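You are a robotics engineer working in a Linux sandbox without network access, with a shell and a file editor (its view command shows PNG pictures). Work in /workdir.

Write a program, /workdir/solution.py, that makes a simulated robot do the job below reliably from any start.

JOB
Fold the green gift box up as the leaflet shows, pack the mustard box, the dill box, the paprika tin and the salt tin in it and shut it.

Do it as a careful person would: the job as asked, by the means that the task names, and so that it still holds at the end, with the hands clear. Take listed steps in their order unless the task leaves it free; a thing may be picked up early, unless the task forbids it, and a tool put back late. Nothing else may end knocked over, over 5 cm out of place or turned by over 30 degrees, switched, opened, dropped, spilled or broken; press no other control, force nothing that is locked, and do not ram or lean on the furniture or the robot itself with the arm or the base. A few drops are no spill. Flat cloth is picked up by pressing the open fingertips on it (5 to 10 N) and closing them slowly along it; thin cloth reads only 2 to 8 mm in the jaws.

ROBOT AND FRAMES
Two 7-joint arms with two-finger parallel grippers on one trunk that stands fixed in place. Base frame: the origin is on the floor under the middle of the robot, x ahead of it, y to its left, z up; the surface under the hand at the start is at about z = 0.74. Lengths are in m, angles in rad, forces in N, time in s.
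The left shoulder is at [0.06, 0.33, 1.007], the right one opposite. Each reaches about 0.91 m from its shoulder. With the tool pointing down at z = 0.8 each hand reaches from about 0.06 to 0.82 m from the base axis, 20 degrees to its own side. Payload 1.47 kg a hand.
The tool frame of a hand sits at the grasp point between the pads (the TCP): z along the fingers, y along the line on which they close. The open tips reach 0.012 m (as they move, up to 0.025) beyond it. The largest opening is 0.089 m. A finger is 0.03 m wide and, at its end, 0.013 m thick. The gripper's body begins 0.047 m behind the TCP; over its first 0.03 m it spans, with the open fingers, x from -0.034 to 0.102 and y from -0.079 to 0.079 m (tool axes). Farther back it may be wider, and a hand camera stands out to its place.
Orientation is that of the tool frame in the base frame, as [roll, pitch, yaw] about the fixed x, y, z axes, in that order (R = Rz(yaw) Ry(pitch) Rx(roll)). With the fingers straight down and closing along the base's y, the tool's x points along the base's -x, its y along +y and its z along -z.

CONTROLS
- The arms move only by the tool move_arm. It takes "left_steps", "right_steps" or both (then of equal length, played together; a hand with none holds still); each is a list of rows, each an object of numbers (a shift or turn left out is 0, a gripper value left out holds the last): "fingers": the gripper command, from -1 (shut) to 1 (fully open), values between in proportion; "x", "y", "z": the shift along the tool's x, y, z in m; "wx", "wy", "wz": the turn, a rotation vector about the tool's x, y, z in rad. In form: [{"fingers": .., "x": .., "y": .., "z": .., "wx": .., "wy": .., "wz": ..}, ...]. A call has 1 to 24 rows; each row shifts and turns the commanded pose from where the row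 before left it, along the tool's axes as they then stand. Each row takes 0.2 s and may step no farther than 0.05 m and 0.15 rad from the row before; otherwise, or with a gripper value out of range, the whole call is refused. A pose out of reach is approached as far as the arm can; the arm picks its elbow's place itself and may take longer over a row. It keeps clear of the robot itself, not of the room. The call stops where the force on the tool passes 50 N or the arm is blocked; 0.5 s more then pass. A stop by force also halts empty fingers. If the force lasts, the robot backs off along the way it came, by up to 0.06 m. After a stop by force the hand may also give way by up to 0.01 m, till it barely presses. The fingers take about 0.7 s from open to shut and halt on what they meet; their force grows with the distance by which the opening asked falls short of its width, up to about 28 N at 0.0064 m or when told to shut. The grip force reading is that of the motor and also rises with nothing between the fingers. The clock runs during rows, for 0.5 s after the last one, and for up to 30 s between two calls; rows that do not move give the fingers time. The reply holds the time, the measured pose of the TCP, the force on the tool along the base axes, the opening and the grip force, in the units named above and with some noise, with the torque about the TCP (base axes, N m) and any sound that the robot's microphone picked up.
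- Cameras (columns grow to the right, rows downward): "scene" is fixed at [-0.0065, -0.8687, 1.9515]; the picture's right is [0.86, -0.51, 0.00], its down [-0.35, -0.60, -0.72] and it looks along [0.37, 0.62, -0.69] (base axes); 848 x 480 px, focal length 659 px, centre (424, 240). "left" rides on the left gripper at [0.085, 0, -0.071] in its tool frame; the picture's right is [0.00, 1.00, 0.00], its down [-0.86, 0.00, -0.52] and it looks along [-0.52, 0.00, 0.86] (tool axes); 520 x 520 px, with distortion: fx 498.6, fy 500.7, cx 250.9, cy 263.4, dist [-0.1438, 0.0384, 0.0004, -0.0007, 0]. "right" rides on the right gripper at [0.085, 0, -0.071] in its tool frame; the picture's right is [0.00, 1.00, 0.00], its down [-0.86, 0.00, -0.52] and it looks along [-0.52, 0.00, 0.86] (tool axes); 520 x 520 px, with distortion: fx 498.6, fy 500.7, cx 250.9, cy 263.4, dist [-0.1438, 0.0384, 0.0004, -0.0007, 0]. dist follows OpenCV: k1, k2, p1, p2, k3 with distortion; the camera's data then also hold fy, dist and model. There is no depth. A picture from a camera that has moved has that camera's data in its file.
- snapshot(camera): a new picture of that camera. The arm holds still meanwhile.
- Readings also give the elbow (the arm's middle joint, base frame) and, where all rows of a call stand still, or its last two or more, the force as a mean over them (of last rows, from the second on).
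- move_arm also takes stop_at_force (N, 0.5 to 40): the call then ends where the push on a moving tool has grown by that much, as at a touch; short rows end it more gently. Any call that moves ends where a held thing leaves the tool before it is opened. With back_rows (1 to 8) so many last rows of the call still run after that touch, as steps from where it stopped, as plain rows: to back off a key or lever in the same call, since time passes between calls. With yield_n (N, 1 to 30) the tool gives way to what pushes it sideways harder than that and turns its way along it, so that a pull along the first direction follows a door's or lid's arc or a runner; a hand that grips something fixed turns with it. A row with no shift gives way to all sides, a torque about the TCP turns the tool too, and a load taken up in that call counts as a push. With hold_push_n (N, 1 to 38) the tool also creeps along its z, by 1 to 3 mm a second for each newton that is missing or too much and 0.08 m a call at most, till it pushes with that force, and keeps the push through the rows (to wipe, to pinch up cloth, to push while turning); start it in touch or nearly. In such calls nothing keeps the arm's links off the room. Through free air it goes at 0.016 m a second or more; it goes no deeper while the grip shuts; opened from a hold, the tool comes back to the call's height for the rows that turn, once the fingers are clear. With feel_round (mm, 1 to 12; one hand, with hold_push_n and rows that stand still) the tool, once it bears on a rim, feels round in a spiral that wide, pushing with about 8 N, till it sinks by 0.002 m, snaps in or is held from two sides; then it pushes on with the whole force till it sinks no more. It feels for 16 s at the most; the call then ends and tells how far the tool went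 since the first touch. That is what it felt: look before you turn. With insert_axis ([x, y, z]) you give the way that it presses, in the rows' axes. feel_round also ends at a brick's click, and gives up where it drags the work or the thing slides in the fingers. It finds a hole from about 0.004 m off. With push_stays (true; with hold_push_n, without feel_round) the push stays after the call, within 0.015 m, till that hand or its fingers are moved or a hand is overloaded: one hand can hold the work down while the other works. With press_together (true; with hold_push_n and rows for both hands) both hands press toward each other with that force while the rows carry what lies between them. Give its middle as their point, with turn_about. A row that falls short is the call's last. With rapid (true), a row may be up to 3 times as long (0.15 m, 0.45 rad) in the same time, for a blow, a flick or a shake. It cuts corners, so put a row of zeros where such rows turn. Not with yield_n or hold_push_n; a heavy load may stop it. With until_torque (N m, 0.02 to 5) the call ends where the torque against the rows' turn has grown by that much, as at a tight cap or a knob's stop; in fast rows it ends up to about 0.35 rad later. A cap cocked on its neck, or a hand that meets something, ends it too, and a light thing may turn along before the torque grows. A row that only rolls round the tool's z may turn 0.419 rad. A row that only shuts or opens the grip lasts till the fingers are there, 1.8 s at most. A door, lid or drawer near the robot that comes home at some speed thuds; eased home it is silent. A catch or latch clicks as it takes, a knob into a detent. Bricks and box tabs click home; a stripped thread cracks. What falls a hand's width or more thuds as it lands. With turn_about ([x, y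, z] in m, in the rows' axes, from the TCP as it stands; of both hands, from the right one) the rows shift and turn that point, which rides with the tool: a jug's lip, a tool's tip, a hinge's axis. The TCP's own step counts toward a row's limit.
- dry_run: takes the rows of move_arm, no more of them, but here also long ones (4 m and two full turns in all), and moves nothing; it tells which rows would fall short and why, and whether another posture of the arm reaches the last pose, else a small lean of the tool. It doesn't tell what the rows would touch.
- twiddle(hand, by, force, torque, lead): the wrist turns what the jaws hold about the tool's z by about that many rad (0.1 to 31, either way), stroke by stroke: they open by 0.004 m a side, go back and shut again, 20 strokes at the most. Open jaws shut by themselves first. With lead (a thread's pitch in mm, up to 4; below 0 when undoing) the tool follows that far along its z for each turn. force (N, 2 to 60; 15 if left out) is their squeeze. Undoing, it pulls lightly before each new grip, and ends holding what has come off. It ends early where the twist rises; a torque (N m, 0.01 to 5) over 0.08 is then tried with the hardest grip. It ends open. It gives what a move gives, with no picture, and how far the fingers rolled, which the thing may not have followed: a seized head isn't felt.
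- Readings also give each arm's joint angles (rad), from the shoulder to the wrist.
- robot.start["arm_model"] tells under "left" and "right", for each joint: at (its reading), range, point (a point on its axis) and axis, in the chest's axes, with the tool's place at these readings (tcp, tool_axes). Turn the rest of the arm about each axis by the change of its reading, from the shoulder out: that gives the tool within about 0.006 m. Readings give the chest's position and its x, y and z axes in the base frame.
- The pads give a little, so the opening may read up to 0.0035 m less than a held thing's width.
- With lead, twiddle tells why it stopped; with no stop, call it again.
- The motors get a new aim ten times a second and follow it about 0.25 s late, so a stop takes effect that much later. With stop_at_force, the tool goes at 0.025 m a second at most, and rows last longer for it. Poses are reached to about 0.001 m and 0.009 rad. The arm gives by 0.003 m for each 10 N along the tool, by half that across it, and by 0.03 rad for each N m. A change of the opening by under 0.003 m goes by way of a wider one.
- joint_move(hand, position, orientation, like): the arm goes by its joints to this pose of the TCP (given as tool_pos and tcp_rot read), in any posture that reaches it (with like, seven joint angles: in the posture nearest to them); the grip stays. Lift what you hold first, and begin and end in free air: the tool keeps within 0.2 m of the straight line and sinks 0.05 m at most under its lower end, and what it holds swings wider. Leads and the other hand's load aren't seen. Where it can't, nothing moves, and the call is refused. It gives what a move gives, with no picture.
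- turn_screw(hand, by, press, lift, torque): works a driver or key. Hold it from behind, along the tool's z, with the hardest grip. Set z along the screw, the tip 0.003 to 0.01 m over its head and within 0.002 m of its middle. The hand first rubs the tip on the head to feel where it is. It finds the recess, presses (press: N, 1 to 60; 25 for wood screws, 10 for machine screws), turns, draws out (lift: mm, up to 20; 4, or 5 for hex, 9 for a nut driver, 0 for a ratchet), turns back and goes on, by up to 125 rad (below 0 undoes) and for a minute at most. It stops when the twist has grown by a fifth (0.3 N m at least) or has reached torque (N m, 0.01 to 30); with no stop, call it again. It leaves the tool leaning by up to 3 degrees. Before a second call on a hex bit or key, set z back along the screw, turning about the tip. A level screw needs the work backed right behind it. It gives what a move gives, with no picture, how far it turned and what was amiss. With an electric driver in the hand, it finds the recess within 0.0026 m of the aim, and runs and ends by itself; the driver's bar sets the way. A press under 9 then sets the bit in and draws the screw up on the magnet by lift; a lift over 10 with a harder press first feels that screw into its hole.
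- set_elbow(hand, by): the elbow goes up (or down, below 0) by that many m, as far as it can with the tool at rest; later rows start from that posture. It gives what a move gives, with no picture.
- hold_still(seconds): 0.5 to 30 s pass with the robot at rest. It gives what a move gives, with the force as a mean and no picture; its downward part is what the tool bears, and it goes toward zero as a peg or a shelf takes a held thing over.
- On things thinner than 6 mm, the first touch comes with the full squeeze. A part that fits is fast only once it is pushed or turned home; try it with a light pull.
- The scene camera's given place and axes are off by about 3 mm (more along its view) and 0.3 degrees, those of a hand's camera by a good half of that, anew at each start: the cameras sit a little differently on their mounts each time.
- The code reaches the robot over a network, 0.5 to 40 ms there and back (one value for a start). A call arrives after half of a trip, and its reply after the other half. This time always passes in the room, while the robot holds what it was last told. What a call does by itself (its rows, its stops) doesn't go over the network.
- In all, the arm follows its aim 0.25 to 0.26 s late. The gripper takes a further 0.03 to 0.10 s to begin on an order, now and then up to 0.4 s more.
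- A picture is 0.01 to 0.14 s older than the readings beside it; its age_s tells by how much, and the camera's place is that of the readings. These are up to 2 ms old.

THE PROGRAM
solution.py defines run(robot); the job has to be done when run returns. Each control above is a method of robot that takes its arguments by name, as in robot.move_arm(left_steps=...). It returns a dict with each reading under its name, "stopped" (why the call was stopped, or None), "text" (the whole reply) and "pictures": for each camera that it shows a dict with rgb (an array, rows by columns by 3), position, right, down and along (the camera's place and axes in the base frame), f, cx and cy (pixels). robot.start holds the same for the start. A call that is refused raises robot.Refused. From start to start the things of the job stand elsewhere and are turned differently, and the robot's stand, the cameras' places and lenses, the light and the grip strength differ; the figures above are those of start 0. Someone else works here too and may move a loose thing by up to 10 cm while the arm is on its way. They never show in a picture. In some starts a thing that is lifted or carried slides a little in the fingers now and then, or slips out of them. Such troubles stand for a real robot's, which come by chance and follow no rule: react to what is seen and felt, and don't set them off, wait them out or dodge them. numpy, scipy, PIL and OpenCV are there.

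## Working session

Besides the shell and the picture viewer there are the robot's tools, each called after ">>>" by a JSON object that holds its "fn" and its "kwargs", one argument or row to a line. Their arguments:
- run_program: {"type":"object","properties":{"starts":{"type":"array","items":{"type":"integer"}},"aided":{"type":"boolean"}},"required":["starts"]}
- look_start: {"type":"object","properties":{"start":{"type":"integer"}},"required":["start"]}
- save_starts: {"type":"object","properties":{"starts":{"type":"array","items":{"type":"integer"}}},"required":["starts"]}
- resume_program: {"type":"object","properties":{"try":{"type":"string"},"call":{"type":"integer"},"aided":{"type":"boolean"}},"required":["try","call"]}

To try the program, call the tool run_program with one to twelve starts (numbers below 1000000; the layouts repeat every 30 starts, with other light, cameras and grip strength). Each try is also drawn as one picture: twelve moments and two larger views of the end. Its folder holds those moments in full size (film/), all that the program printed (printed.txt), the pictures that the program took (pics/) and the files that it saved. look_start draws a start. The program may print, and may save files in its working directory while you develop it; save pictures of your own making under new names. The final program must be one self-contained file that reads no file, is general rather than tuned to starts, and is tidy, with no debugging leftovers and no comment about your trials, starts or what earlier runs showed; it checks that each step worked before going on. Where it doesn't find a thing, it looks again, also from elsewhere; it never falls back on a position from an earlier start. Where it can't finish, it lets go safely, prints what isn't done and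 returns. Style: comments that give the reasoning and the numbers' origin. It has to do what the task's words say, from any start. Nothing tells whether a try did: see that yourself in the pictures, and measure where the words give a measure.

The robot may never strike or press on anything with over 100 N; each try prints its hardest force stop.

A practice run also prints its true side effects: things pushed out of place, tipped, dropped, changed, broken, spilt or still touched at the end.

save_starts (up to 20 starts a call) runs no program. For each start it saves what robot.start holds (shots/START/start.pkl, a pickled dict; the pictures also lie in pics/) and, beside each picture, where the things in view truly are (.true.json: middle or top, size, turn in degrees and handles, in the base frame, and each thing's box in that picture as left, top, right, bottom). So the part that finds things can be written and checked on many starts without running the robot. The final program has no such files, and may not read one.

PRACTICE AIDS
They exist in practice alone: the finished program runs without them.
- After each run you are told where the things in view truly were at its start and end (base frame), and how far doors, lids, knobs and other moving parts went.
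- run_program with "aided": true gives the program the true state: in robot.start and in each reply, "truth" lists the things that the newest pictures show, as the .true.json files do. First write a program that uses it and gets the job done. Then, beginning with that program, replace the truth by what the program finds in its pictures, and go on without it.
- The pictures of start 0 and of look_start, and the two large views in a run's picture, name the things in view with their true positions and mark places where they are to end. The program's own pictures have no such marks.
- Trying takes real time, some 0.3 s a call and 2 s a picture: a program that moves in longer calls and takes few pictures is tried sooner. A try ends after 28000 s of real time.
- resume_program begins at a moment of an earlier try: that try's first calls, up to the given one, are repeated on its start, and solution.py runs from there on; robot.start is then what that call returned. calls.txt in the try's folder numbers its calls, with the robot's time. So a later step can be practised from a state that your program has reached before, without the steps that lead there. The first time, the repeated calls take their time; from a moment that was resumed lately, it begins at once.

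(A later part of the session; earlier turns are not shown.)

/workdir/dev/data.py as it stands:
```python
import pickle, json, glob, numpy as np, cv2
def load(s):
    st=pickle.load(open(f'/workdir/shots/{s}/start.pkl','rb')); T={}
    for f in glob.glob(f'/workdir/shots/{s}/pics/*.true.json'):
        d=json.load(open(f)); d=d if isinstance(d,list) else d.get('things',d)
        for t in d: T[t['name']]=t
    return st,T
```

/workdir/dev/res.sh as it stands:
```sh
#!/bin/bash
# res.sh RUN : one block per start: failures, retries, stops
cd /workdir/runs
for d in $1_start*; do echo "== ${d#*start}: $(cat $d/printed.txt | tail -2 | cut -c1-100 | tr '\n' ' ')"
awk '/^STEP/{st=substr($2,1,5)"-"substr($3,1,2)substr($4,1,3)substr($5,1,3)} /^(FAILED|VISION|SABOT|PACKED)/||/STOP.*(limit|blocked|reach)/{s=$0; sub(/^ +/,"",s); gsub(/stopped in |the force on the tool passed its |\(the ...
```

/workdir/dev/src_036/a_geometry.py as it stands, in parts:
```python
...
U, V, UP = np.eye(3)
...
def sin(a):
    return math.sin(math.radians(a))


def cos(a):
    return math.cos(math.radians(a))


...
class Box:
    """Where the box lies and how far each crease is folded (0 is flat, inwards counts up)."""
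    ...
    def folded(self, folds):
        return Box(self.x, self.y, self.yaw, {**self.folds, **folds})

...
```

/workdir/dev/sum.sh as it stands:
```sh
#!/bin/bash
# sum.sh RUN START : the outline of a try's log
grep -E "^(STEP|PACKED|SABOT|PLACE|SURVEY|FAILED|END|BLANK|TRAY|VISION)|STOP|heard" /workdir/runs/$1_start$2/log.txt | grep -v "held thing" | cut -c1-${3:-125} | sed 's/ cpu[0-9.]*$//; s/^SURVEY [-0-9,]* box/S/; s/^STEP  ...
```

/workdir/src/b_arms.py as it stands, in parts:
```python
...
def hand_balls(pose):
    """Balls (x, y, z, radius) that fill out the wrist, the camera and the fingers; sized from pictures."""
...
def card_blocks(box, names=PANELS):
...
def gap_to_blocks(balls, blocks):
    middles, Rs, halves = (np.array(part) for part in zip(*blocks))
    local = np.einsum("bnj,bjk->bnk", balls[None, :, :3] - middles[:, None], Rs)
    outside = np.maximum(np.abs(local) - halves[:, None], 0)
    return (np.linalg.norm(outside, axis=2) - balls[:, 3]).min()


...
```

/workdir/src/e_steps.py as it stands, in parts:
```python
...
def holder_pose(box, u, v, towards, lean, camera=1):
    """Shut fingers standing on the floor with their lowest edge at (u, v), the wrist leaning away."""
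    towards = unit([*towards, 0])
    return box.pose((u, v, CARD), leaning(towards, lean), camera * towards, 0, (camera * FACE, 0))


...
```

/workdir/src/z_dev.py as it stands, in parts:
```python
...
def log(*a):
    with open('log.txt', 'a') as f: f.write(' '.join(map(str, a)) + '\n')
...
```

>>> {"fn": "run_program", "kwargs": {
  "starts": [16,0,18,20,7,12],
  "aided": true
}}

```text
start 16: the program ran to its end; ended at 812 s after 373 calls; force stops 0; side effects: none; picture: runs/039_start16/film.png
truly, at the start (base frame, m): green gift box middle [0.526, 0.138, 0.741], turned 35.0 degrees; mustard box middle [0.627, -0.094, 0.753], turned -41.0 degrees; green gift box inside top [0.524, 0.141, 0.743], turned 35.0 degrees; dill box middle [0.66, -0.232, 0.753], turned -41.0 degrees; paprika tin middle [0.713, -0.178, 0.753], turned -50.0 degrees; salt tin middle [0.574, -0.148, 0.753], turned -50.0 degrees; green gift box left back ear middle [0.379, 0.138, 0.741], turned to 0.0 degrees (shut 90.0, open 0.0); green gift box back wall middle [0.476, 0.209, 0.741], turned to -0.0 degrees (shut 90.0, open 0.0); green gift box left outer wall middle [0.421, 0.063, 0.741], turned to -0.0 degrees (shut 90.0, open 0.0); green gift box left lid wing middle [0.337, 0.216, 0.741], turned to -0.0 degrees (shut 90.0, open 0.0); green gift box lid middle [0.426, 0.279, 0.741], turned to -0.0 degrees (shut 90.0, open 0.0); green gift box left wall top middle [0.393, 0.044, 0.741], turned to -0.0 degrees (shut 90.0, open 0.0); green gift box left inner wall middle [0.366, 0.024, 0.741], turned to -0.0 degrees (shut 90.0, open 0.0); green gift box left front ear middle [0.478, -0.001, 0.741], turned to -0.0 degrees (shut 90.0, open 0.0); green gift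 box front wall middle [0.576, 0.067, 0.741], turned to 0.0 degrees (shut 90.0, open 0.0); green gift box right back ear middle [0.574, 0.277, 0.741], turned to 0.0 degrees (shut 90.0, open 0.0)
truly, at the end (base frame, m): green gift box middle [0.483, 0.139, 0.741], turned -92.0 degrees; green gift box left wall top middle [0.487, 0.234, 0.803], turned to 80.7 degrees (shut 90.0, open 0.0); green gift box left front ear middle [0.407, 0.247, 0.77], turned to -67.3 degrees (shut 90.0, open 0.0); green gift box left outer wall middle [0.487, 0.238, 0.772], turned to 89.6 degrees (shut 90.0, open 0.0); green gift box left inner wall middle [0.486, 0.23, 0.774], turned to 98.6 degrees (shut 90.0, open 0.0); green gift box left lid wing middle [0.487, 0.221, 0.778], turned to 102.9 degrees (shut 90.0, open 0.0); green gift box lid middle [0.483, 0.139, 0.8], turned to 91.1 degrees (shut 90.0, open 0.0); green gift box front wall middle [0.426, 0.141, 0.772], turned to 88.9 degrees (shut 90.0, open 0.0); green gift box tuck flap middle [0.429, 0.141, 0.771], turned to 88.4 degrees (shut 90.0, open 0.0); green gift box back wall middle [0.539, 0.137, 0.772], turned to 91.3 degrees (shut 90.0, open 0.0)
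truly, parts that move: green gift box left back ear turns from 90 (shut) to 0 (open) degrees: 0 at the start, -78.8 to 152.8 on the way, 89.5 at the end; green gift box back wall turns from 90 (shut) to 0 (open) degrees: -0 at the start, -0 to 162.5 on the way, 91.3 at the end; green gift box left outer wall turns from 90 (shut) to 0 (open) degrees: -0 at the start, -1.7 to 90 on the way, 89.6 at the end; green gift box left lid wing turns from 90 (shut) to 0 (open) degrees: -0 at the start, -0 to 172 on the way, 102.9 at the end; green gift box lid turns from 90 (shut) to 0 (open) degrees: -0 at the start, -72.5 to 91.2 on the way, 91.1 at the end; green gift box left wall top turns from 90 (shut) to 0 (open) degrees: -0 at the start, -0.1 to 98.3 on the way, 80.7 at the end; green gift box left inner wall turns from 90 (shut) to 0 (open) degrees: -0 at the start, -0 to 109.9 on the way, 98.6 at the end; green gift box left front ear turns from 90 (shut) to 0 (open) degrees: -0 at the start, -68.2 to -0 on the way, -67.3 at the end
The box is folded, packed and shut.

start 0: the program ran to its end; ended at 846 s after 417 calls; force stops 1, the hardest at 50 N; side effects: none; picture: runs/039_start0/film.png
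truly, at the start (base frame, m): green gift box middle [0.528, 0.245, 0.741], turned -97.0 degrees; mustard box middle [0.737, -0.185, 0.753], turned -148.0 degrees; green gift box inside top [0.532, 0.244, 0.743], turned -97.0 degrees; dill box middle [0.595, -0.175, 0.753], turned -148.0 degrees; paprika tin middle [0.631, -0.242, 0.753], turned -157.0 degrees; salt tin middle [0.7, -0.118, 0.753], turned -157.0 degrees; red napkin middle [0.566, -0.646, 0.762]; green gift box front wall middle [0.442, 0.256, 0.741], turned to 0.0 degrees (shut 90.0, open 0.0); green gift box right front ear middle [0.427, 0.137, 0.741], turned to -0.0 degrees (shut 90.0, open 0.0); green gift box right outer wall middle [0.511, 0.117, 0.741], turned to -0.0 degrees (shut 90.0, open 0.0); green gift box right wall top middle [0.507, 0.083, 0.741], turned to 0.0 degrees (shut 90.0, open 0.0); green gift box left front ear middle [0.458, 0.375, 0.741], turned to -0.0 degrees (shut 90.0, open 0.0); green gift box right inner wall middle [0.502, 0.05, 0.741], turned to 0.0 degrees (shut 90.0, open 0.0); green gift box back wall middle [0.614, 0.234, 0.741], turned to -0.0 degrees (shut 90.0, open 0.0); green gift box right back ear middle [0.597, 0.115, 0.741], turned to 0.0 degrees (shut 90.0, open 0.0); green gift box left outer wall middle [0.544, 0.373, 0.741], turned to -0.0 degrees (shut 90.0, open 0.0)
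truly, at the end (base frame, m): green gift box middle [0.463, 0.234, 0.741], turned -73.0 degrees; mustard box middle [0.737, -0.185, 0.753], turned -148.0 degrees; green gift box inside top [0.467, 0.235, 0.743], turned -73.0 degrees; paprika tin middle [0.631, -0.242, 0.753], turned -157.0 degrees; green gift box left lid wing middle [0.515, 0.365, 0.847], turned to 0.1 degrees (shut 90.0, open 0.0); green gift box left inner wall middle [0.426, 0.355, 0.811], turned to 72.7 degrees (shut 90.0, open 0.0); green gift box left wall top middle [0.42, 0.373, 0.786], turned to 17.7 degrees (shut 90.0, open 0.0); green gift box left outer wall middle [0.427, 0.35, 0.762], turned to 42.4 degrees (shut 90.0, open 0.0); green gift box left front ear middle [0.403, 0.318, 0.771], turned to 84.1 degrees (shut 90.0, open 0.0); green gift box tuck flap middle [0.594, 0.275, 0.912], turned to 0.1 degrees (shut 90.0, open 0.0); green gift box left back ear middle [0.464, 0.335, 0.77], turned to 87.0 degrees (shut 90.0, open 0.0); green gift box lid middle [0.547, 0.261, 0.847], turned to -37.7 degrees (shut 90.0, open 0.0); green gift box front wall middle [0.409, 0.217, 0.772], turned to 88.3 degrees (shut 90.0, open 0.0); green gift box back wall middle [0.517, 0.251, 0.772], turned to 91.1 degrees (shut 90.0, open 0.0); green gift box right wall top middle [0.492, 0.143, 0.803], turned to 82.8 degrees (shut 90.0, open 0.0); green gift box right lid wing middle [0.58, 0.156, 0.847], turned to 0.1 degrees (shut 90.0, open 0.0)
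truly, parts that move: green gift box front wall turns from 90 (shut) to 0 (open) degrees: 0 at the start, 0 to 152.7 on the way, 88.3 at the end; green gift box right front ear turns from 90 (shut) to 0 (open) degrees: -0 at the start, -69.2 to -0 on the way, -66.8 at the end; green gift box right outer wall turns from 90 (shut) to 0 (open) degrees: -0 at the start, -0 to 90 on the way, 89.6 at the end; green gift box right wall top turns from 90 (shut) to 0 (open) degrees: 0 at the start, 0 to 83.2 on the way, 82.8 at the end; green gift box left front ear turns from 90 (shut) to 0 (open) degrees: -0 at the start, -47.8 to 152.5 on the way, 84.1 at the end; green gift box right inner wall turns from 90 (shut) to 0 (open) degrees: 0 at the start, 0 to 110.7 on the way, 96.4 at the end; green gift box back wall turns from 90 (shut) to 0 (open) degrees: -0 at the start, -0 to 162.5 on the way, 91.1 at the end; green gift box right back ear turns from 90 (shut) to 0 (open) degrees: 0 at the start, -78.8 to 154.1 on the way, 89.5 at the end
Stopped, as it did not come out as it should. Not done: roll the left side wall over the ears, pack the mustard box, pack the dill box, pack the paprika tin, pack the salt tin, bend the lid's wings and tuck flap, shut the lid.

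start 18: the program ran to its end; ended at 854 s after 373 calls; force stops 0; side effects: none; picture: runs/039_start18/film.png
truly, at the start (base frame, m): green gift box middle [0.587, 0.082, 0.741], turned -92.0 degrees; mustard box middle [0.62, -0.382, 0.753], turned 16.0 degrees; green gift box inside top [0.591, 0.082, 0.743], turned -92.0 degrees; dill box middle [0.754, -0.429, 0.753], turned 16.0 degrees; paprika tin middle [0.737, -0.355, 0.753], turned 7.0 degrees; salt tin middle [0.637, -0.456, 0.753], turned 7.0 degrees; green gift box right front ear middle [0.498, -0.035, 0.741], turned to -0.0 degrees (shut 90.0, open 0.0); green gift box front wall middle [0.5, 0.085, 0.741], turned to -0.0 degrees (shut 90.0, open 0.0); green gift box right outer wall middle [0.583, -0.046, 0.741], turned to -0.0 degrees (shut 90.0, open 0.0); seasoning tray middle [0.687, -0.405, 0.746], turned 13.0 degrees; green gift box right wall top middle [0.582, -0.08, 0.741], turned to 0.0 degrees (shut 90.0, open 0.0); green gift box right inner wall middle [0.581, -0.114, 0.741], turned to 0.0 degrees (shut 90.0, open 0.0); green gift box left front ear middle [0.505, 0.205, 0.741], turned to -0.0 degrees (shut 90.0, open 0.0); green gift box right back ear middle [0.669, -0.04, 0.741], turned to 0.0 degrees (shut 90.0, open 0.0); green gift box back wall middle [0.674, 0.08, 0.741], turned to -0.0 degrees (shut 90.0, open 0.0); green gift box left outer wall middle [0.591, 0.211, 0.741], turned to -0.0 degrees (shut 90.0, open 0.0)
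truly, at the end (base frame, m): green gift box middle [0.558, 0.146, 0.741], turned -92.0 degrees; green gift box left wall top middle [0.561, 0.241, 0.803], turned to 81.6 degrees (shut 90.0, open 0.0); green gift box left outer wall middle [0.561, 0.244, 0.772], turned to 89.6 degrees (shut 90.0, open 0.0); green gift box left inner wall middle [0.561, 0.237, 0.774], turned to 97.7 degrees (shut 90.0, open 0.0); green gift box left lid wing middle [0.561, 0.228, 0.779], turned to 102.9 degrees (shut 90.0, open 0.0); green gift box front wall middle [0.501, 0.147, 0.772], turned to 89.1 degrees (shut 90.0, open 0.0); green gift box tuck flap middle [0.504, 0.147, 0.772], turned to 89.1 degrees (shut 90.0, open 0.0); green gift box lid middle [0.558, 0.146, 0.801], turned to 90.5 degrees (shut 90.0, open 0.0); seasoning tray middle [0.687, -0.405, 0.746], turned 13.0 degrees
truly, parts that move: green gift box right front ear turns from 90 (shut) to 0 (open) degrees: -0 at the start, -49.8 to 153.8 on the way, 89.5 at the end; green gift box front wall turns from 90 (shut) to 0 (open) degrees: -0 at the start, -0 to 152.4 on the way, 89.1 at the end; green gift box right outer wall turns from 90 (shut) to 0 (open) degrees: -0 at the start, -0 to 90.4 on the way, 89.6 at the end; green gift box right wall top turns from 90 (shut) to 0 (open) degrees: 0 at the start, -0.1 to 97.4 on the way, 83.8 at the end; green gift box right inner wall turns from 90 (shut) to 0 (open) degrees: 0 at the start, -0.1 to 110 on the way, 95.5 at the end; green gift box left front ear turns from 90 (shut) to 0 (open) degrees: -0 at the start, -49.8 to 152.1 on the way, 89.5 at the end; green gift box right back ear turns from 90 (shut) to 0 (open) degrees: 0 at the start, -78.8 to 153.9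 on the way, 89.5 at the end; green gift box back wall turns from 90 (shut) to 0 (open) degrees: -0 at the start, -0 to 162.6 on the way, 91.3 at the end
The box is folded, packed and shut.

start 20: the program ran to its end; ended at 804 s after 367 calls; force stops 0; side effects: none; picture: runs/039_start20/film.png
truly, at the start (base frame, m): green gift box middle [0.603, 0.13, 0.741], turned -89.0 degrees; mustard box middle [0.643, -0.224, 0.753], turned -13.0 degrees; green gift box inside top [0.607, 0.13, 0.743], turned -89.0 degrees; dill box middle [0.738, -0.329, 0.753], turned -13.0 degrees; paprika tin middle [0.759, -0.256, 0.753], turned -22.0 degrees; salt tin middle [0.623, -0.297, 0.753], turned -22.0 degrees; green gift box front wall middle [0.516, 0.128, 0.741], turned to 0.0 degrees (shut 90.0, open 0.0); green gift box left front ear middle [0.515, 0.248, 0.741], turned to -0.0 degrees (shut 90.0, open 0.0); green gift box right front ear middle [0.519, 0.008, 0.741], turned to -0.0 degrees (shut 90.0, open 0.0); green gift box left outer wall middle [0.601, 0.259, 0.741], turned to -0.0 degrees (shut 90.0, open 0.0); green gift box right outer wall middle [0.605, 0.001, 0.741], turned to -0.0 degrees (shut 90.0, open 0.0); green gift box left wall top middle [0.6, 0.292, 0.741], turned to 0.0 degrees (shut 90.0, open 0.0); green gift box right wall top middle [0.606, -0.033, 0.741], turned to 0.0 degrees (shut 90.0, open 0.0); green gift box left inner wall middle [0.6, 0.326, 0.741], turned to 0.0 degrees (shut 90.0, open 0.0); green gift box back wall middle [0.69, 0.131, 0.741], turned to -0.0 degrees (shut 90.0, open 0.0); green gift box right inner wall middle [0.606, -0.067, 0.741], turned to 0.0 degrees (shut 90.0, open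 0.0)
truly, at the end (base frame, m): green gift box middle [0.532, 0.145, 0.741], turned -91.0 degrees; green gift box left wall top middle [0.534, 0.24, 0.803], turned to 83.3 degrees (shut 90.0, open 0.0); green gift box left front ear middle [0.502, 0.241, 0.771], turned to 89.5 degrees (shut 90.0, open 0.0); green gift box left outer wall middle [0.534, 0.244, 0.772], turned to 89.6 degrees (shut 90.0, open 0.0); green gift box left inner wall middle [0.534, 0.236, 0.773], turned to 96.0 degrees (shut 90.0, open 0.0); green gift box left lid wing middle [0.534, 0.227, 0.778], turned to 102.9 degrees (shut 90.0, open 0.0); green gift box front wall middle [0.475, 0.146, 0.772], turned to 88.8 degrees (shut 90.0, open 0.0); green gift box lid middle [0.532, 0.145, 0.8], turned to 91.1 degrees (shut 90.0, open 0.0); green gift box tuck flap middle [0.478, 0.146, 0.771], turned to 88.4 degrees (shut 90.0, open 0.0)
truly, parts that move: green gift box front wall turns from 90 (shut) to 0 (open) degrees: 0 at the start, 0 to 152 on the way, 88.8 at the end; green gift box left front ear turns from 90 (shut) to 0 (open) degrees: -0 at the start, -48.4 to 151.6 on the way, 89.5 at the end; green gift box right front ear turns from 90 (shut) to 0 (open) degrees: -0 at the start, -48.4 to 152.7 on the way, 89.5 at the end; green gift box left outer wall turns from 90 (shut) to 0 (open) degrees: -0 at the start, -0.7 to 90.4 on the way, 89.6 at the end; green gift box right outer wall turns from 90 (shut) to 0 (open) degrees: -0 at the start, -0 to 90.4 on the way, 89.6 at the end; green gift box left wall top turns from 90 (shut) to 0 (open) degrees: 0 at the start, 0 to 99.4 on the way, 83.3 at the end; green gift box right wall top turns from 90 (shut) to 0 (open) degrees: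 0 at the start, -0.1 to 99.3 on the way, 82 at the end; green gift box left inner wall turns from 90 (shut) to 0 (open) degrees: 0 at the start, 0 to 110.6 on the way, 96 at the end
The box is folded, packed and shut.

start 7: the program ran to its end; ended at 715 s after 343 calls; force stops 0; side effects: none; picture: runs/039_start7/film.png
truly, at the start (base frame, m): green gift box middle [0.575, 0.325, 0.741], turned -86.0 degrees; mustard box middle [0.738, -0.123, 0.753], turned 160.0 degrees; green gift box inside top [0.579, 0.326, 0.743], turned -86.0 degrees; dill box middle [0.656, -0.006, 0.753], turned 160.0 degrees; paprika tin middle [0.627, -0.077, 0.753], turned 151.0 degrees; salt tin middle [0.767, -0.053, 0.753], turned 151.0 degrees; green gift box front wall middle [0.488, 0.319, 0.741], turned to 0.0 degrees (shut 90.0, open 0.0); green gift box right front ear middle [0.498, 0.2, 0.741], turned to -0.0 degrees (shut 90.0, open 0.0); green gift box right outer wall middle [0.584, 0.197, 0.741], turned to -0.0 degrees (shut 90.0, open 0.0); green gift box left front ear middle [0.48, 0.439, 0.741], turned to -0.0 degrees (shut 90.0, open 0.0); green gift box right wall top middle [0.587, 0.163, 0.741], turned to 0.0 degrees (shut 90.0, open 0.0); green gift box right inner wall middle [0.589, 0.13, 0.741], turned to 0.0 degrees (shut 90.0, open 0.0); green gift box left outer wall middle [0.565, 0.454, 0.741], turned to -0.0 degrees (shut 90.0, open 0.0); green gift box back wall middle [0.662, 0.332, 0.741], turned to -0.0 degrees (shut 90.0, open 0.0); green gift box right back ear middle [0.669, 0.212, 0.741], turned to 0.0 degrees (shut 90.0, open 0.0); green gift box left wall top middle [0.563, 0.488, 0.741], turned to 0.0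 degrees (shut 90.0, open 0.0)
truly, at the end (base frame, m): green gift box middle [0.513, 0.282, 0.741], turned -89.0 degrees; mustard box middle [0.738, -0.123, 0.753], turned 160.0 degrees; green gift box inside top [0.517, 0.282, 0.743], turned -89.0 degrees; dill box middle [0.656, -0.007, 0.753], turned 160.0 degrees; paprika tin middle [0.627, -0.077, 0.753], turned 151.0 degrees; salt tin middle [0.767, -0.053, 0.753], turned 151.0 degrees; green gift box left front ear middle [0.474, 0.379, 0.775], turned to 85.9 degrees (shut 90.0, open 0.0); green gift box left lid wing middle [0.614, 0.393, 0.841], turned to 0.1 degrees (shut 90.0, open 0.0); green gift box left back ear middle [0.546, 0.379, 0.773], turned to 88.0 degrees (shut 90.0, open 0.0); green gift box front wall middle [0.45, 0.282, 0.771], turned to 78.6 degrees (shut 90.0, open 0.0); green gift box left wall top middle [0.511, 0.445, 0.742], turned to -0.0 degrees (shut 90.0, open 0.0); green gift box left inner wall middle [0.51, 0.479, 0.742], turned to -0.0 degrees (shut 90.0, open 0.0); green gift box left outer wall middle [0.511, 0.411, 0.742], turned to 0.4 degrees (shut 90.0, open 0.0); green gift box lid middle [0.615, 0.284, 0.841], turned to -39.5 degrees (shut 90.0, open 0.0); green gift box tuck flap middle [0.673, 0.285, 0.898], turned to 0.2 degrees (shut 90.0, open 0.0); green gift box back wall middle [0.573, 0.283, 0.772], turned to 84.2 degrees (shut 90.0, open 0.0)
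truly, parts that move: green gift box front wall turns from 90 (shut) to 0 (open) degrees: 0 at the start, 0 to 132.1 on the way, 78.6 at the end; green gift box right front ear turns from 90 (shut) to 0 (open) degrees: -0 at the start, -51.6 to 151 on the way, 85.9 at the end; green gift box right outer wall turns from 90 (shut) to 0 (open) degrees: -0 at the start, -0 to 90.5 on the way, 54.9 at the end; green gift box left front ear turns from 90 (shut) to 0 (open) degrees: -0 at the start, -0 to 151.9 on the way, 85.9 at the end; green gift box right wall top turns from 90 (shut) to 0 (open) degrees: 0 at the start, -0.3 to 68.1 on the way, 37.2 at the end; green gift box right inner wall turns from 90 (shut) to 0 (open) degrees: 0 at the start, 0 to 122.1 on the way, 72.8 at the end; green gift box left outer wall turns from 90 (shut) to 0 (open) degrees: -0 at the start, -1.3 to 0.9 on the way, 0.4 at the end; green gift box back wall turns from 90 (shut) to 0 (open) degrees: -0 at the start, -0 to 161.8 on the way, 84.2 at the end
Stopped, as it did not come out as it should. Not done: roll the right side wall over the ears, lift the left side wall, roll the left side wall over the ears, pack the mustard box, pack the dill box, pack the paprika tin, pack the salt tin, bend the lid's wings and tuck flap, shut the lid.

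start 12: the program ran to its end; ended at 821 s after 368 calls; force stops 0; side effects: none; picture: runs/039_start12/film.png
truly, at the start (base frame, m): green gift box middle [0.547, 0.198, 0.741], turned -80.0 degrees; mustard box middle [0.753, -0.125, 0.753], turned -125.0 degrees; green gift box inside top [0.551, 0.198, 0.743], turned -80.0 degrees; dill box middle [0.62, -0.174, 0.753], turned -125.0 degrees; paprika tin middle [0.68, -0.22, 0.753], turned -134.0 degrees; salt tin middle [0.693, -0.079, 0.753], turned -134.0 degrees; green gift box front wall middle [0.462, 0.182, 0.741], turned to 0.0 degrees (shut 90.0, open 0.0); green gift box left front ear middle [0.442, 0.301, 0.741], turned to -0.0 degrees (shut 90.0, open 0.0); green gift box left outer wall middle [0.525, 0.325, 0.741], turned to -0.0 degrees (shut 90.0, open 0.0); green gift box left wall top middle [0.519, 0.358, 0.741], turned to 0.0 degrees (shut 90.0, open 0.0); green gift box left inner wall middle [0.513, 0.391, 0.741], turned to 0.0 degrees (shut 90.0, open 0.0); green gift box back wall middle [0.633, 0.213, 0.741], turned to -0.0 degrees (shut 90.0, open 0.0); green gift box left back ear middle [0.611, 0.331, 0.741], turned to 0.0 degrees (shut 90.0, open 0.0); green gift box right front ear middle [0.484, 0.065, 0.741], turned to -0.0 degrees (shut 90.0, open 0.0); green gift box right outer wall middle [0.57, 0.071, 0.741], turned to -0.0 degrees (shut 90.0, open 0.0); green gift box right wall top middle [0.576, 0.037, 0.741], turned to 0.0 degrees (shut 90.0, open 0.0)
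truly, at the end (base frame, m): green gift box middle [0.487, 0.143, 0.741], turned -91.0 degrees; green gift box left wall top middle [0.489, 0.239, 0.803], turned to 80.2 degrees (shut 90.0, open 0.0); green gift box left outer wall middle [0.489, 0.242, 0.772], turned to 89.6 degrees (shut 90.0, open 0.0); green gift box left inner wall middle [0.489, 0.235, 0.774], turned to 99.0 degrees (shut 90.0, open 0.0); green gift box left lid wing middle [0.489, 0.225, 0.778], turned to 103.0 degrees (shut 90.0, open 0.0); red napkin middle [0.566, -0.646, 0.762]; green gift box lid middle [0.487, 0.143, 0.8], turned to 91.2 degrees (shut 90.0, open 0.0); green gift box front wall middle [0.43, 0.145, 0.772], turned to 89.1 degrees (shut 90.0, open 0.0); green gift box tuck flap middle [0.433, 0.144, 0.771], turned to 88.4 degrees (shut 90.0, open 0.0); green gift box back wall middle [0.543, 0.142, 0.772], turned to 91.3 degrees (shut 90.0, open 0.0)
truly, parts that move: green gift box front wall turns from 90 (shut) to 0 (open) degrees: 0 at the start, 0 to 148.5 on the way, 89.1 at the end; green gift box left front ear turns from 90 (shut) to 0 (open) degrees: -0 at the start, -34.5 to 153.7 on the way, 89.5 at the end; green gift box left outer wall turns from 90 (shut) to 0 (open) degrees: -0 at the start, -0.5 to 90.4 on the way, 89.6 at the end; green gift box left wall top turns from 90 (shut) to 0 (open) degrees: 0 at the start, 0 to 99.1 on the way, 80.2 at the end; green gift box left inner wall turns from 90 (shut) to 0 (open) degrees: 0 at the start, 0 to 109.6 on the way, 99 at the end; green gift box back wall turns from 90 (shut) to 0 (open) degrees: -0 at the start, -0 to 162.5 on the way, 91.3 at the end; green gift box left back ear turns from 90 (shut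) to 0 (open) degrees: 0 at the start, -78.8 to 153.9 on the way, 89.5 at the end; green gift box right front ear turns from 90 (shut) to 0 (open) degrees: -0 at the start, -34.5 to 155.6 on the way, 89.5 at the end
The box is folded, packed and shut.
```

```bash
cd /workdir; dev/res.sh 039; dev/sum.sh 039 0 | sed -n 5,10p | cut -c1-900;  dev/sum.sh 039 7 | cut -c1-700
```

```text
== 0: Stopped, as it did not come out as it should. Not done: roll the left side wall over the ears, pack  
   raise-thfrowal: FAILED the front wall's edge has slipped off the fingers
   fold-inthelef: SABOTAGE skip back
   fold-intherig: SABOTAGE skip front
   roll-thlefsid: VISION-ERR None {('inner', -1): 72.6}
   roll-thlefsid: STOP row 3 (right hand): limit at 50 N 
== 12: The box is folded, packed and shut. 
   fold-inthelef: VISION-ERR None {'lid': -36.9}
   bend-thlidwin: VISION-ERR None {}
== 16: The box is folded, packed and shut. 
   fold-inthelef: SABOTAGE skip front
   fold-intherig: SABOTAGE skip back
== 18: The box is folded, packed and shut. 
   fold-inthelef: SABOTAGE skip back
   fold-intherig: SABOTAGE skip back
   pack-thsaltin: FAILED the right hand was row 3 (right hand): the held thing left the tool
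   pack-thsaltin: PACKED salt tin False False 196,11,9,-134,0
== 20: The box is folded, packed and shut. 
== 7: Stopped, as it did not come out as it should. Not done: roll the right side wall over the ears, lift 
   raise-thfrowal: STOP row 12 (right hand): the arm was blocked
   raise-thfrowal: STOP row 12 (right hand): the arm was blocked
   raise-thfrowal: STOP row 12 (right hand): the arm was blocked
   roll-thrigsid: VISION-ERR None {('inner', 1): 71.8}
   roll-thrigsid: VISION-ERR None {('inner', 1): 72.2, 'lid': -39.5}
   roll-thrigsid: VISION-ERR None {('inner', 1): 72.5, 'lid': -39.5}
   roll-thrigsid: VISION-ERR None {('inner', 1): 72.7, 'lid': -39.5}
   roll-thrigsid: VISION-ERR None {('inner', 1): 72.8, 'lid': -39.5}
# fold in the left ears call 115 | PLACE 479,140,-105 | S 0,0,0,0 l=-41(-35) | SABOTAGE skip back | S -1,-3,-1,0 lfe=87(87) lbe=-44(?) l=-40(-35) | S 0,-1,0,0 lfe=87(87) lbe=87(87) l=-36(-36)
# fold in the right ears call 151 | PLACE 479,220,-75 | S 0,-1,0,0 l=-43(-37) | SABOTAGE skip front | S 0,-1,0,0 rfe=87(?) rbe=87(87) l=-37(-38)
# lift the right side wall call 178 | S 0,0,0,0 row=36(?) l=-38(-38)
# roll the right side wall over the ears call 194 |  click, click | S 2,3,1,1 row=86(90) riw=98(98) l=-42(-38)
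# lift the left side wall call 228 | S -1,2,0,1 low=41(?) l=-40(-38)
# roll the left side wall over the ears call 249 | S -1,2,0,0 low=48(?) liw=98(?) l=-40(-38) | S -1,2,0,0 low=49(?) liw=98(?) l=-39(-38) | S 1,1,0,0 low=47(51) liw=98(73) l=-38(-37) | VERR None {('inner', -1): 72.6} |  row 3 (right hand): the force on the tool passed its limit at 50 N (the readings are from | S -1,-2,0,0 low=33(?) liw=98(?) l=-38(-38) | S -1,0,0,0 low=35(?) liw=98(?) l=-38(-38) | END
 | BLANK 575,326,-86 box 1,0,0,0 edge 435.0 [ 0.4  2.8 -0.6] [-2.1 -0.1 -0.8] | TRAY [699.3 -62.5 156. ] m 0,1 p 2,2 d 1,1 s 1,2
# raise the front wall call 16 |  row 12 (right hand): the arm was blocked; the commanded pose is now the measured one |  row 12 (right hand): the arm was blocked; the commanded pose is now the measured one |  row 12 (right hand): the arm was blocked; the commanded pose is now the measured one | S 0,0,-1,0 fw=78(78) lfe=-0(-0) rfe=-28(-27)
# lift the back wall call 54 | PLACE 530,200,0 | S -1,0,0,0  | S -1,0,0,0 bw=36(36)
# crease the back wall call 86 | S -1,0,0,0 bw=95(92) l=-38(-35) lbe=-43(-42) rbe=-44(-42)
# fold in the left ears call 105 | PLACE 510,260,-90 | S 0,-2,0,0 l=-52(-37) | S 0,-2,0,0 lfe=87(86) lbe=87(88) l=-43(-38)
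# fold in the right ears call 138 | S 2,-1,0,0 rfe=87(86) rbe=87(83) l=-43(-40)
# lift the right side wall call 167 | S 1,-2,0,0 row=42(?) l=-52(-40)
# roll the right side wall over the ears call 182 | S 0,-4,-1,0 row=52(?) riw=98(72) l=-54(-40) | VERR None {('inner', 1): 71.8} | S 0,-3,-1,0 row=49(?) riw=98(72) l=-56(-40) | VERR None {('inner', 1): 72.2, 'lid': -39.5} | S 1,-5,0,0 row=50(?) riw=98(72) l=-56(-40) | VERR None {('inner', 1): 72.5, 'lid': -39.5} | S 1,-5,0,0 row=51(?) riw=98(73) l=-57(-40) | VERR None {('inner', 1): 72.7, 'lid': -39.5} | S 0,-5,0,0 row=52(?) riw=98(73) l=-58(-40) | VERR None {('inner', 1): 72.8, 'lid': -39.5} | END
```

```bash
cd /workdir; awk '/STEP raise/{p=1} /STEP lift the back/{p=0} p' runs/039_start7/log.txt | grep -v "snap\|TEXT" | cut -c1-130 | tail -32; ls runs/039_start7/film; sed -n '36,44p' runs/039_start7/calls.txt | cut -c1-200
```

```text
   STOP stopped in row 12 (right hand): the arm was blocked; the commanded pose is now the measured one
24 t73 push<hold_down:1216 r 65,37,14 F 2,-2,6 o0 H-0 box -1,0,0,0 
25 t74 move<find_edge:1219 l 24,-141,5 F -1,0,-1 o0 H3 box -1,1,0,0 
26 t77 push<hold_down:1219 r 65,37,13 F -1,5,28 o0 H-1 box -1,1,0,0 
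27 t78 touch<find_edge:1219 l 24,-141,0 F -1,0,0 o0 H4 box -1,0,0,0 
28 t81 push<hold_down:1219 r 66,37,14 F -3,5,30 o0 H-1 box -1,0,0,0 
29 t83 push<find_edge:1219 l 25,-133,0 F -1,0,0 o0 H29 box 0,0,0,0 
30 t85 push<find_edge:1219 l 25,-131,1 F -2,-12,1 o0 H29 box 0,2,0,0 
31 t86 push<lift_edge:1220 l 24,-129,13 F -1,-10,-1 o0 H30 box 0,3,0,0 fw=11
32 t87 push<lift_edge:1220 l 25,-123,29 F -1,-9,-1 o0 H30 box 0,3,0,0 fw=27
33 t88 move<act:1221 l 26,-135,24 F -1,0,0 o0 H30 box 0,3,0,0 fw=7
34 t90 move<act:1223 l 23,-135,3 F -1,0,0 o0 H30 box 0,3,0,0 
35 t91 push<act:1224 l 23,-130,2 F 0,-1,1 o0 H30 box 0,2,0,0 
36 t92 push<act:1225 l 23,-130,2 F 0,-9,1 o0 H29 box 0,3,0,0 
37 t94 push<lift_edge:1226 l 23,-126,18 F 0,-7,-1 o0 H30 box 0,3,0,0 fw=22
38 t95 push<lift_edge:1226 l 24,-118,32 F 0,-8,0 o0 H30 box 0,3,0,0 fw=37
39 t99 move<act:1227 l -39,-41,41 F 3,-15,12 o0 H28 box 0,10,-4,0 fw=116 rfe=-21
40 t101 move<act:1229 l -38,-13,35 F 2,-18,20 o0 H28 box 2,24,-10,0 fw=130 rfe=-50
41 t102 move<press_down_to:1230 l -38,-13,35 F 2,-18,22 o0 H28 box 2,24,-10,0 
42 t103 move<press_down_to:1230 l -38,-13,35 F 2,-18,22 o0 H28 box 2,24,-10,0 
43 t104 move<press_down_to:1230 l -38,-12,35 F 1,-17,22 o0 H30 box 2,24,-10,0 rfe=-51
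44 t106 move<press_down_to:1230 l -38,-12,35 F 1,-16,22 o0 H28 box 2,24,-10,0 
45 t107 move<press_down_to:1230 l -38,-12,35 F 1,-17,22 o0 H27 box 2,24,-10,0 fw=131
46 t108 move<press_down_to:1230 l -38,-12,35 F 1,-16,23 o0 H28 box 2,24,-10,0 
47 t109 move<press_down_to:1230 l -38,-12,35 F 2,-15,21 o0 H28 box 2,24,-10,0 
48 t116 wait<press_down_to:1230 l -38,-12,35 F 2,-13,21 o0 H29 box 2,24,-10,0 
49 t118 move<act:1231 l -38,-43,109 F -1,1,0 o0 H30 box 2,24,-10,0 fw=130 rfe=-50
50 t120 move<withdraw:1234 r 137,10,77 F -1,0,0 o0 H1 box 3,23,-11,0 fw=78 rfe=-27
51 t125 move<travel:0 r 613,-90,258 F 0,0,0 o0 H-1 box 3,23,-11,0 
52 t128 move<travel:0 r 747,-250,276 F 0,0,0 o0 H0 box 3,23,-11,0 
53 t130 move<travel:0 l 1,-28,345 F 0,0,0 o89 H-0 box 3,23,-11,0 
SURVEY 598,324,-96 box 0,0,-1,0 fw=78(78) lfe=-0(-0) rfe=-28(-27) cpu1.3
00_0s.png
01_21s.png
02_58s.png
03_99s.png
04_137s.png
05_172s.png
06_218s.png
07_277s.png
08_346s.png
09_477s.png
10_591s.png
11_715s.png
36 92.3 s move_arm
37 93.6 s move_arm
38 95.0 s move_arm
39 99.3 s move_arm
40 101.0 s move_arm
41 102.2 s move_arm
42 103.3 s move_arm
43 104.5 s move_arm
44 105.6 s move_arm
```

```bash
cd /workdir; awk '/STEP raise/{p=1} /STEP lift the back/{p=0} p' runs/039_start7/log.txt | grep -v "snap" | cut -c1-170 | head -16; OMP_NUM_THREADS=1 python dev/plan.py 7 2>&1 | grep -v J7 | tail -4 | cut -c1-300
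```

```text
STEP raise the front wall call 16 cpu22
17 t58 move<travel:1215 r 96,31,53 F -1,0,0 o0 H-0 box 1,0,0,0 
19 t59 move<reach:1215 r 65,38,13 F 0,0,1 o0 H1 box 0,0,0,0 
   TEXT stops so far: 1
   TEXT stopped in row 12 (right hand): the arm was blocked; the commanded pose is now the measured one
   STOP stopped in row 12 (right hand): the arm was blocked; the commanded pose is now the measured one
20 t63 push<hold_down:1215 r 65,38,13 F 1,-1,4 o0 H1 box 0,0,0,0 
21 t65 move<travel:1216 l 25,-141,63 F 1,0,0 o0 H2 box 0,0,0,0 
   STOP stopped in row 12 (right hand): the arm was blocked; the commanded pose is now the measured one
22 t68 push<hold_down:1216 r 65,38,14 F -1,0,2 o0 H0 box -1,0,0,0 
23 t70 move<reach:1216 l 24,-141,12 F 0,0,0 o0 H3 box -1,0,0,0 
   STOP stopped in row 12 (right hand): the arm was blocked; the commanded pose is now the measured one
24 t73 push<hold_down:1216 r 65,37,14 F 2,-2,6 o0 H-0 box -1,0,0,0 
25 t74 move<find_edge:1219 l 24,-141,5 F -1,0,-1 o0 H3 box -1,1,0,0 
26 t77 push<hold_down:1219 r 65,37,13 F -1,5,28 o0 H-1 box -1,1,0,0 
   TEXT stopped in row 5 (left hand): the force on the tool changed by as much as was asked; the commanded pose now lies on the row's line, as far along as the tool got
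  jump left [0.47  0.28  1.028] [-1.18  0.25  0.99 -0.01  0.38 -0.07 -0.23]
7 t779 cpu17 l a25>-40 c1 H(64,38) az-15 l40 c1[1s] LiftBa-1@95,180,-0[2s] FoldEa-1@95,320,-75[1s] FoldEa+1@75,280,-90[2s] Pack+1@95,200,-90[0s] m18[0s] d-12[0s] p0[1s] s18[0s] shut55 
```

View /workdir/runs/039_start7/film/03_99s.png

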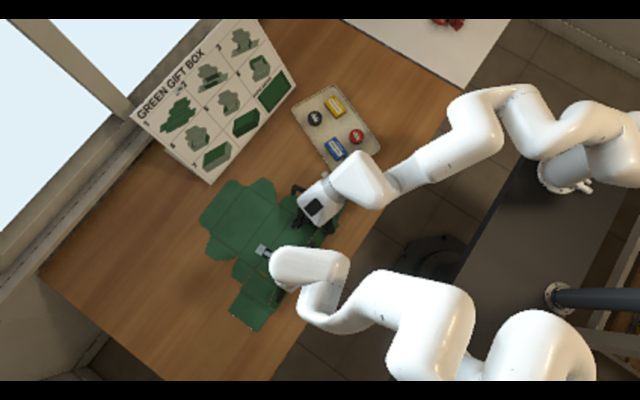

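```bash
cd /workdir; cat > /tmp/t.py <<'EOF'
import sys; sys.path.insert(0,'/workdir/dev')
from kp import *
b=Box(0,0,0)
for stand in ((75,-15,40,1),(75,0,32,1),(75,30,40,1),(-40,150,32,1),(60,-30,25,1),(75,-15,25,1),(75,-15,32,1),(60,-15,40,1),(75,0,40,1)):
    u,az,lean,cam=stand
    p=holder_pose(b,u,35,(cos(az),sin(az)),lean,cam); B=hand_balls(p)
    print(stand,[round(gap_to_blocks(B,card_blocks(b.folded({'front':a}),('front',('front ear',1),('front ear',-1))))) for a in range(60,161,10)])
p=holder_pose(b,75,35,(cos(-15),sin(-15)),40,1); print((hand_balls(p)-[0,0,740,0])[5:12].round())
EOF
OMP_NUM_THREADS=1 python /tmp/t.py; for d in runs/03[4-9]_start*; do awk -v d=${d#runs/} '/STEP raise/{p=1} /STEP lift the back/{p=0} p&&/push<hold_down/&&!h{h=$4$5} p&&/wait<press/{w=w" F"$7" "$11} p&&/^SURVEY/{s=$5" "$6" "$7} END{print d,h,w,s}' $d/log.txt; done
```

```text
(75, -15, 40, 1) [34, 24, 13, 4, -2, 0, 8, 12, 8, 10, 12]
(75, 0, 32, 1) [43, 33, 23, 14, 8, 7, 11, 18, 14, 15, 15]
(75, 30, 40, 1) [65, 58, 48, 38, 29, 21, 17, 16, 20, 20, 14]
(-40, 150, 32, 1) [63, 55, 44, 34, 25, 18, 15, 16, 22, 19, 13]
(60, -30, 25, 1) [43, 33, 23, 14, 7, 1, 1, 4, 12, 15, 16]
(75, -15, 25, 1) [42, 31, 21, 12, 7, 7, 13, 16, 14, 15, 15]
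(75, -15, 32, 1) [38, 28, 18, 9, 3, 4, 11, 14, 11, 13, 14]
(60, -15, 40, 1) [34, 24, 13, 4, -2, 0, 8, 12, 8, 10, 12]
(75, 0, 40, 1) [40, 31, 21, 12, 5, 3, 7, 15, 13, 13, 15]
[[ 72.  40.  22.  14.]
 [ 87.  40.  39.  16.]
 [102.  47.  54.  16.]
 [130.  91.  73.  14.]
 [144.  83.  91.  18.]
 [130.  45.  87.  27.]
 [153.  31. 117.  38.]]
034_start0 r68,26,12  F0,-2,8 -1,4,-2,0 fw=88(88) lfe=-20(-20) rfe=-21(-20)
034_start1 l-41,21,10  
034_start16 l46,29,8  F3,-10,5 0,10,-3,0 fw=86(86) lfe=-13(-11) rfe=-13(-11)
034_start2 r66,28,12  F-2,-2,6 -1,6,-2,0 fw=88(88) lfe=-23(-22) rfe=-25(-22)
034_start20 l-31,27,10  F-2,-2,7 2,4,2,0 fw=88(88) lfe=-19(-18) rfe=-19(-18)
034_start29 l-66,28,12  F-1,-1,9 1,1,1,0 fw=87(88) lfe=-18(-17) rfe=-18(-17)
034_start3 r53,24,8  F-2,-6,7 -2,6,-4,0 fw=87(87) lfe=-18(-18) rfe=-25(-18)
034_start5 r48,26,8  F0,-6,6 -2,8,-4,0 fw=87(88) lfe=-21(-21) rfe=-22(-21)
035_start1   
036_start0 r68,27,12  F0,-1,7 -2,5,-2,0 fw=89(88) lfe=-25(-25) rfe=-28(-25)
036_start1 l-30,27,10  F-2,-1,10 2,5,2,0 fw=87(88) lfe=-16(-16) rfe=-16(-16)
036_start10 r64,34,10  F1,0,7 -2,3,-1,0 fw=89(89) lfe=-22(-21) rfe=-21(-21)
036_start16 l47,29,8  F0,-9,4 -1,3,-1,0 fw=88(88) lfe=-23(-18) rfe=-19(-18)
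036_start20 l-32,27,12  F-2,-6,5 2,8,3,0 fw=88(88) lfe=-18(-17) rfe=-17(-17)
036_start25 r66,38,13  F0,-6,7 -3,14,-9,0 fw=85(85) lfe=-12(-12) rfe=-23(-22)
036_start3 r53,23,9  F0,-6,6 -3,7,-4,0 fw=88(88) lfe=-21(-18) rfe=-24(-18)
036_start6 l-66,27,12  F0,-2,9 2,5,3,0 fw=87(87) lfe=-16(-16) rfe=-17(-16)
037_start1 l-29,26,10  F-2,-3,8 2,12,4,0 fw=87(87) lfe=-13(-13) rfe=-13(-13)
037_start20 l-32,29,12  F-1,-5,8 3,11,4,0 fw=88(87) lfe=-14(-13) rfe=-13(-13)
037_start25 r64,39,13  F0,-7,8 -4,14,-8,0 fw=85(85) lfe=-9(-8) rfe=-24(-23)
037_start3 r54,24,9  F0,-5,6 -3,7,-4,0 fw=89(88) lfe=-22(-21) rfe=-20(-21)
038_start1 l-30,28,10  F-1,-1,8 2,5,2,0 fw=88(88) lfe=-19(-18) rfe=-18(-18)
038_start16 l47,29,8  F-3,-6,8 -1,7,-3,0 fw=86(86) lfe=-14(-13) rfe=-14(-13)
038_start20 l-31,27,12  F-1,-6,4 3,6,3,0 fw=89(88) lfe=-23(-23) rfe=-23(-23)
038_start3 r53,24,9  F-1,-6,5 -2,6,-4,0 fw=88(88) lfe=-24(-20) rfe=-23(-20)
039_start0 r68,28,12  F1,-1,7 -2,3,-2,0 fw=88(88) lfe=-23(-23) rfe=-25(-23)
039_start12 l-30,29,12  F0,-1,9 0,5,3,0 fw=88(88) lfe=-17(-16) rfe=-16(-16)
039_start16 l47,29,8  F0,-2,6 -1,1,-1,0 fw=89(88) lfe=-23(-22) rfe=-26(-22)
039_start18 l-29,27,10  F-1,-6,5 0,5,2,0 fw=89(89) lfe=-24(-25) rfe=-25(-25)
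039_start20 l-31,28,12  F0,-6,5 2,5,2,0 fw=89(89) lfe=-26(-24) rfe=-25(-24)
039_start7 r65,38,13  F2,-13,21 2,24,-10,0 fw=78(78) lfe=-0(-0) rfe=-28(-27)
```

```bash
cd /workdir; cat > dev/t_roll.sh <<'EOF'
for d in "$@"; do awk -v d=${d#runs/} '!/^SURVEY/{for(i=1;i<=NF;i++) if($i ~ /^[a-z]+=-?[0-9]+$/){split($i,a,"="); V[a[1]]=a[2]}} /^STEP/{if(p) s=s" tries"n" pinch"g; p=($2=="roll"); n=0; g=0; h=substr($4,1,1); if(p) s=s" | fw"V["fw"]" bw"V["bw"]" e"V[h"fe"]","V[h"be"]} p&&/^SURVEY/{n++} p&&/touch<act/{g++} END{if(p) s=s" tries"n" pinch"g" FAIL"; print d,s}' $d/log.txt; done
EOF
bash dev/t_roll.sh runs/03[6-9]_start*; awk '/STEP roll the left/{p=1} p' runs/039_start0/log.txt | grep -v "snap\|TEXT\|travel" | cut -c1-130 | head -24
```

```text
036_start0  | fw89 bw92 e88,88 tries1 pinch1 | fw89 bw91 e88,86 tries1 pinch1
036_start1  | fw88 bw91 e87,87 tries1 pinch2 | fw87 bw91 e87,86 tries1 pinch3
036_start10  | fw89 bw90 e86,88 tries1 pinch1 | fw87 bw90 e87,87 tries1 pinch1
036_start16  | fw88 bw92 e87,88 tries1 pinch2 | fw88 bw91 e86,87 tries1 pinch1
036_start20  | fw88 bw90 e87,86 tries1 pinch1 | fw87 bw90 e88,88 tries1 pinch2
036_start25  | fw86 bw86 e88,86 tries2 pinch1 | fw86 bw86 e88,87 tries1 pinch1
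036_start3  | fw88 bw92 e86,88 tries1 pinch2 | fw87 bw91 e88,86 tries1 pinch1
036_start6  | fw88 bw90 e87,86 tries1 pinch3 | fw87 bw90 e87,86 tries2 pinch5
037_start1  | fw88 bw92 e88,90 tries1 pinch2 | fw88 bw92 e88,87 tries1 pinch2
037_start20  | fw88 bw91 e88,87 tries1 pinch3 | fw88 bw91 e85,86 tries1 pinch1
037_start25  | fw85 bw88 e88,87 tries2 pinch4 | fw85 bw83 e86,88 tries1 pinch1
037_start3  | fw89 bw90 e88,86 tries1 pinch1 | fw89 bw90 e86,87 tries1 pinch1
038_start1  | fw88 bw92 e88,88 tries1 pinch2 | fw88 bw91 e86,87 tries1 pinch2
038_start16  | fw87 bw92 e86,88 tries1 pinch1 | fw87 bw91 e88,-46 tries2 pinch6
038_start20  | fw89 bw92 e86,88 tries1 pinch1 | fw88 bw91 e86,87 tries1 pinch1
038_start3  | fw89 bw92 e87,88 tries1 pinch1 | fw87 bw91 e88,86 tries1 pinch1
039_start0  | fw79 bw92 e-23,88 tries1 pinch4 | fw76 bw91 e87,87 tries5 pinch20 FAIL
039_start12  | fw88 bw92 e88,91 tries1 pinch3 | fw88 bw91 e87,88 tries1 pinch1
039_start16  | fw88 bw92 e87,88 tries1 pinch4 | fw87 bw91 e-22,87 tries1 pinch1
039_start18  | fw90 bw92 e87,89 tries1 pinch1 | fw90 bw91 e86,88 tries1 pinch1
039_start20  | fw90 bw91 e87,87 tries1 pinch3 | fw90 bw91 e86,87 tries1 pinch3
039_start7  | fw78 bw88 e86,83 tries5 pinch20 FAIL
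STEP roll the left side wall over the ears call 249 cpu63
251 t554 move<reach:1439 l -249,-21,48 F 0,0,0 o56 H23 box -1,2,0,1 
252 t559 move<follow:1439 l -99,-23,83 F -2,-1,2 o56 H23 box -1,2,0,1 lfe=91 low=90 lwt=27 liw=12
253 t560 move<follow:1439 l -77,-22,56 F -2,0,2 o63 H23 box -1,2,0,1 lfe=98 lbe=90 lwt=65 liw=22
254 t563 move<follow:1439 l -76,-23,40 F 0,1,1 o51 H24 box -1,2,0,1 lfe=95 lwt=62 liw=56
255 t564 move<follow:1439 l -84,-22,30 F 3,0,1 o41 H23 box -1,2,0,1 lfe=89 low=88 lwt=57 liw=83
256 t569 wait<roll:1439 l -83,-22,29 F 1,1,2 o40 H24 box -1,2,0,1 
257 t571 move<follow:1439 l -90,-22,25 F 6,1,0 o24 H22 box -3,1,0,0 fw=78 low=89 lwt=50 liw=110
258 t573 move<follow:1445 l -95,-25,27 F 4,2,-8 o17 H24 box -4,0,1,1 lwt=51 liw=117
259 t574 move<grip:1446 l -97,-23,28 F -2,-1,-8 o10 H24 box -3,1,1,1 fw=79 lfe=90 low=90 lwt=55 liw=123
260 t576 move<grip:1447 l -96,-24,27 F 2,0,-1 o11 H22 box -3,1,1,0 lwt=53
261 t578 touch<act:1448 l -96,-20,22 F -2,-5,10 o10 H21 box -1,3,1,0 fw=80 lwt=56 liw=122
262 t580 move<grip:1449 l -96,-19,22 F 2,1,1 o16 H21 box -1,3,1,0 lwt=53 liw=120
263 t582 move<follow:1445 l -95,-22,31 F 2,-1,1 o12 H22 box -1,3,1,0 liw=122
264 t582 move<grip:1446 l -96,-22,30 F -3,-1,0 o9 H21 box -1,3,1,0 lwt=57
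265 t584 move<grip:1447 l -95,-22,31 F -1,2,0 o11 H21 box -1,3,1,0 lwt=55
266 t586 touch<act:1448 l -96,-21,20 F -2,0,6 o10 H21 box -1,3,1,0 lwt=60 liw=120
267 t587 move<grip:1449 l -96,-21,20 F 2,0,1 o16 H22 box -1,3,1,0 lwt=55 liw=119
268 t589 move<follow:1445 l -94,-23,30 F -3,-2,0 o12 H22 box -1,3,1,0 lwt=54 liw=121
269 t590 move<grip:1446 l -95,-23,30 F -4,1,1 o9 H22 box -1,3,1,0 lwt=58
270 t592 move<grip:1447 l -95,-23,30 F -1,2,0 o10 H22 box -1,3,1,0 
271 t594 touch<act:1448 l -95,-22,18 F -3,2,5 o10 H21 box -1,3,1,0 lwt=60 liw=120
272 t596 move<grip:1449 l -95,-23,18 F 2,-1,0 o16 H22 box -1,3,1,0 lwt=55
273 t597 move<grip:1450 l -96,-22,21 F 1,0,1 o51 H22 box -1,3,1,0 low=89 lwt=49 liw=105
```

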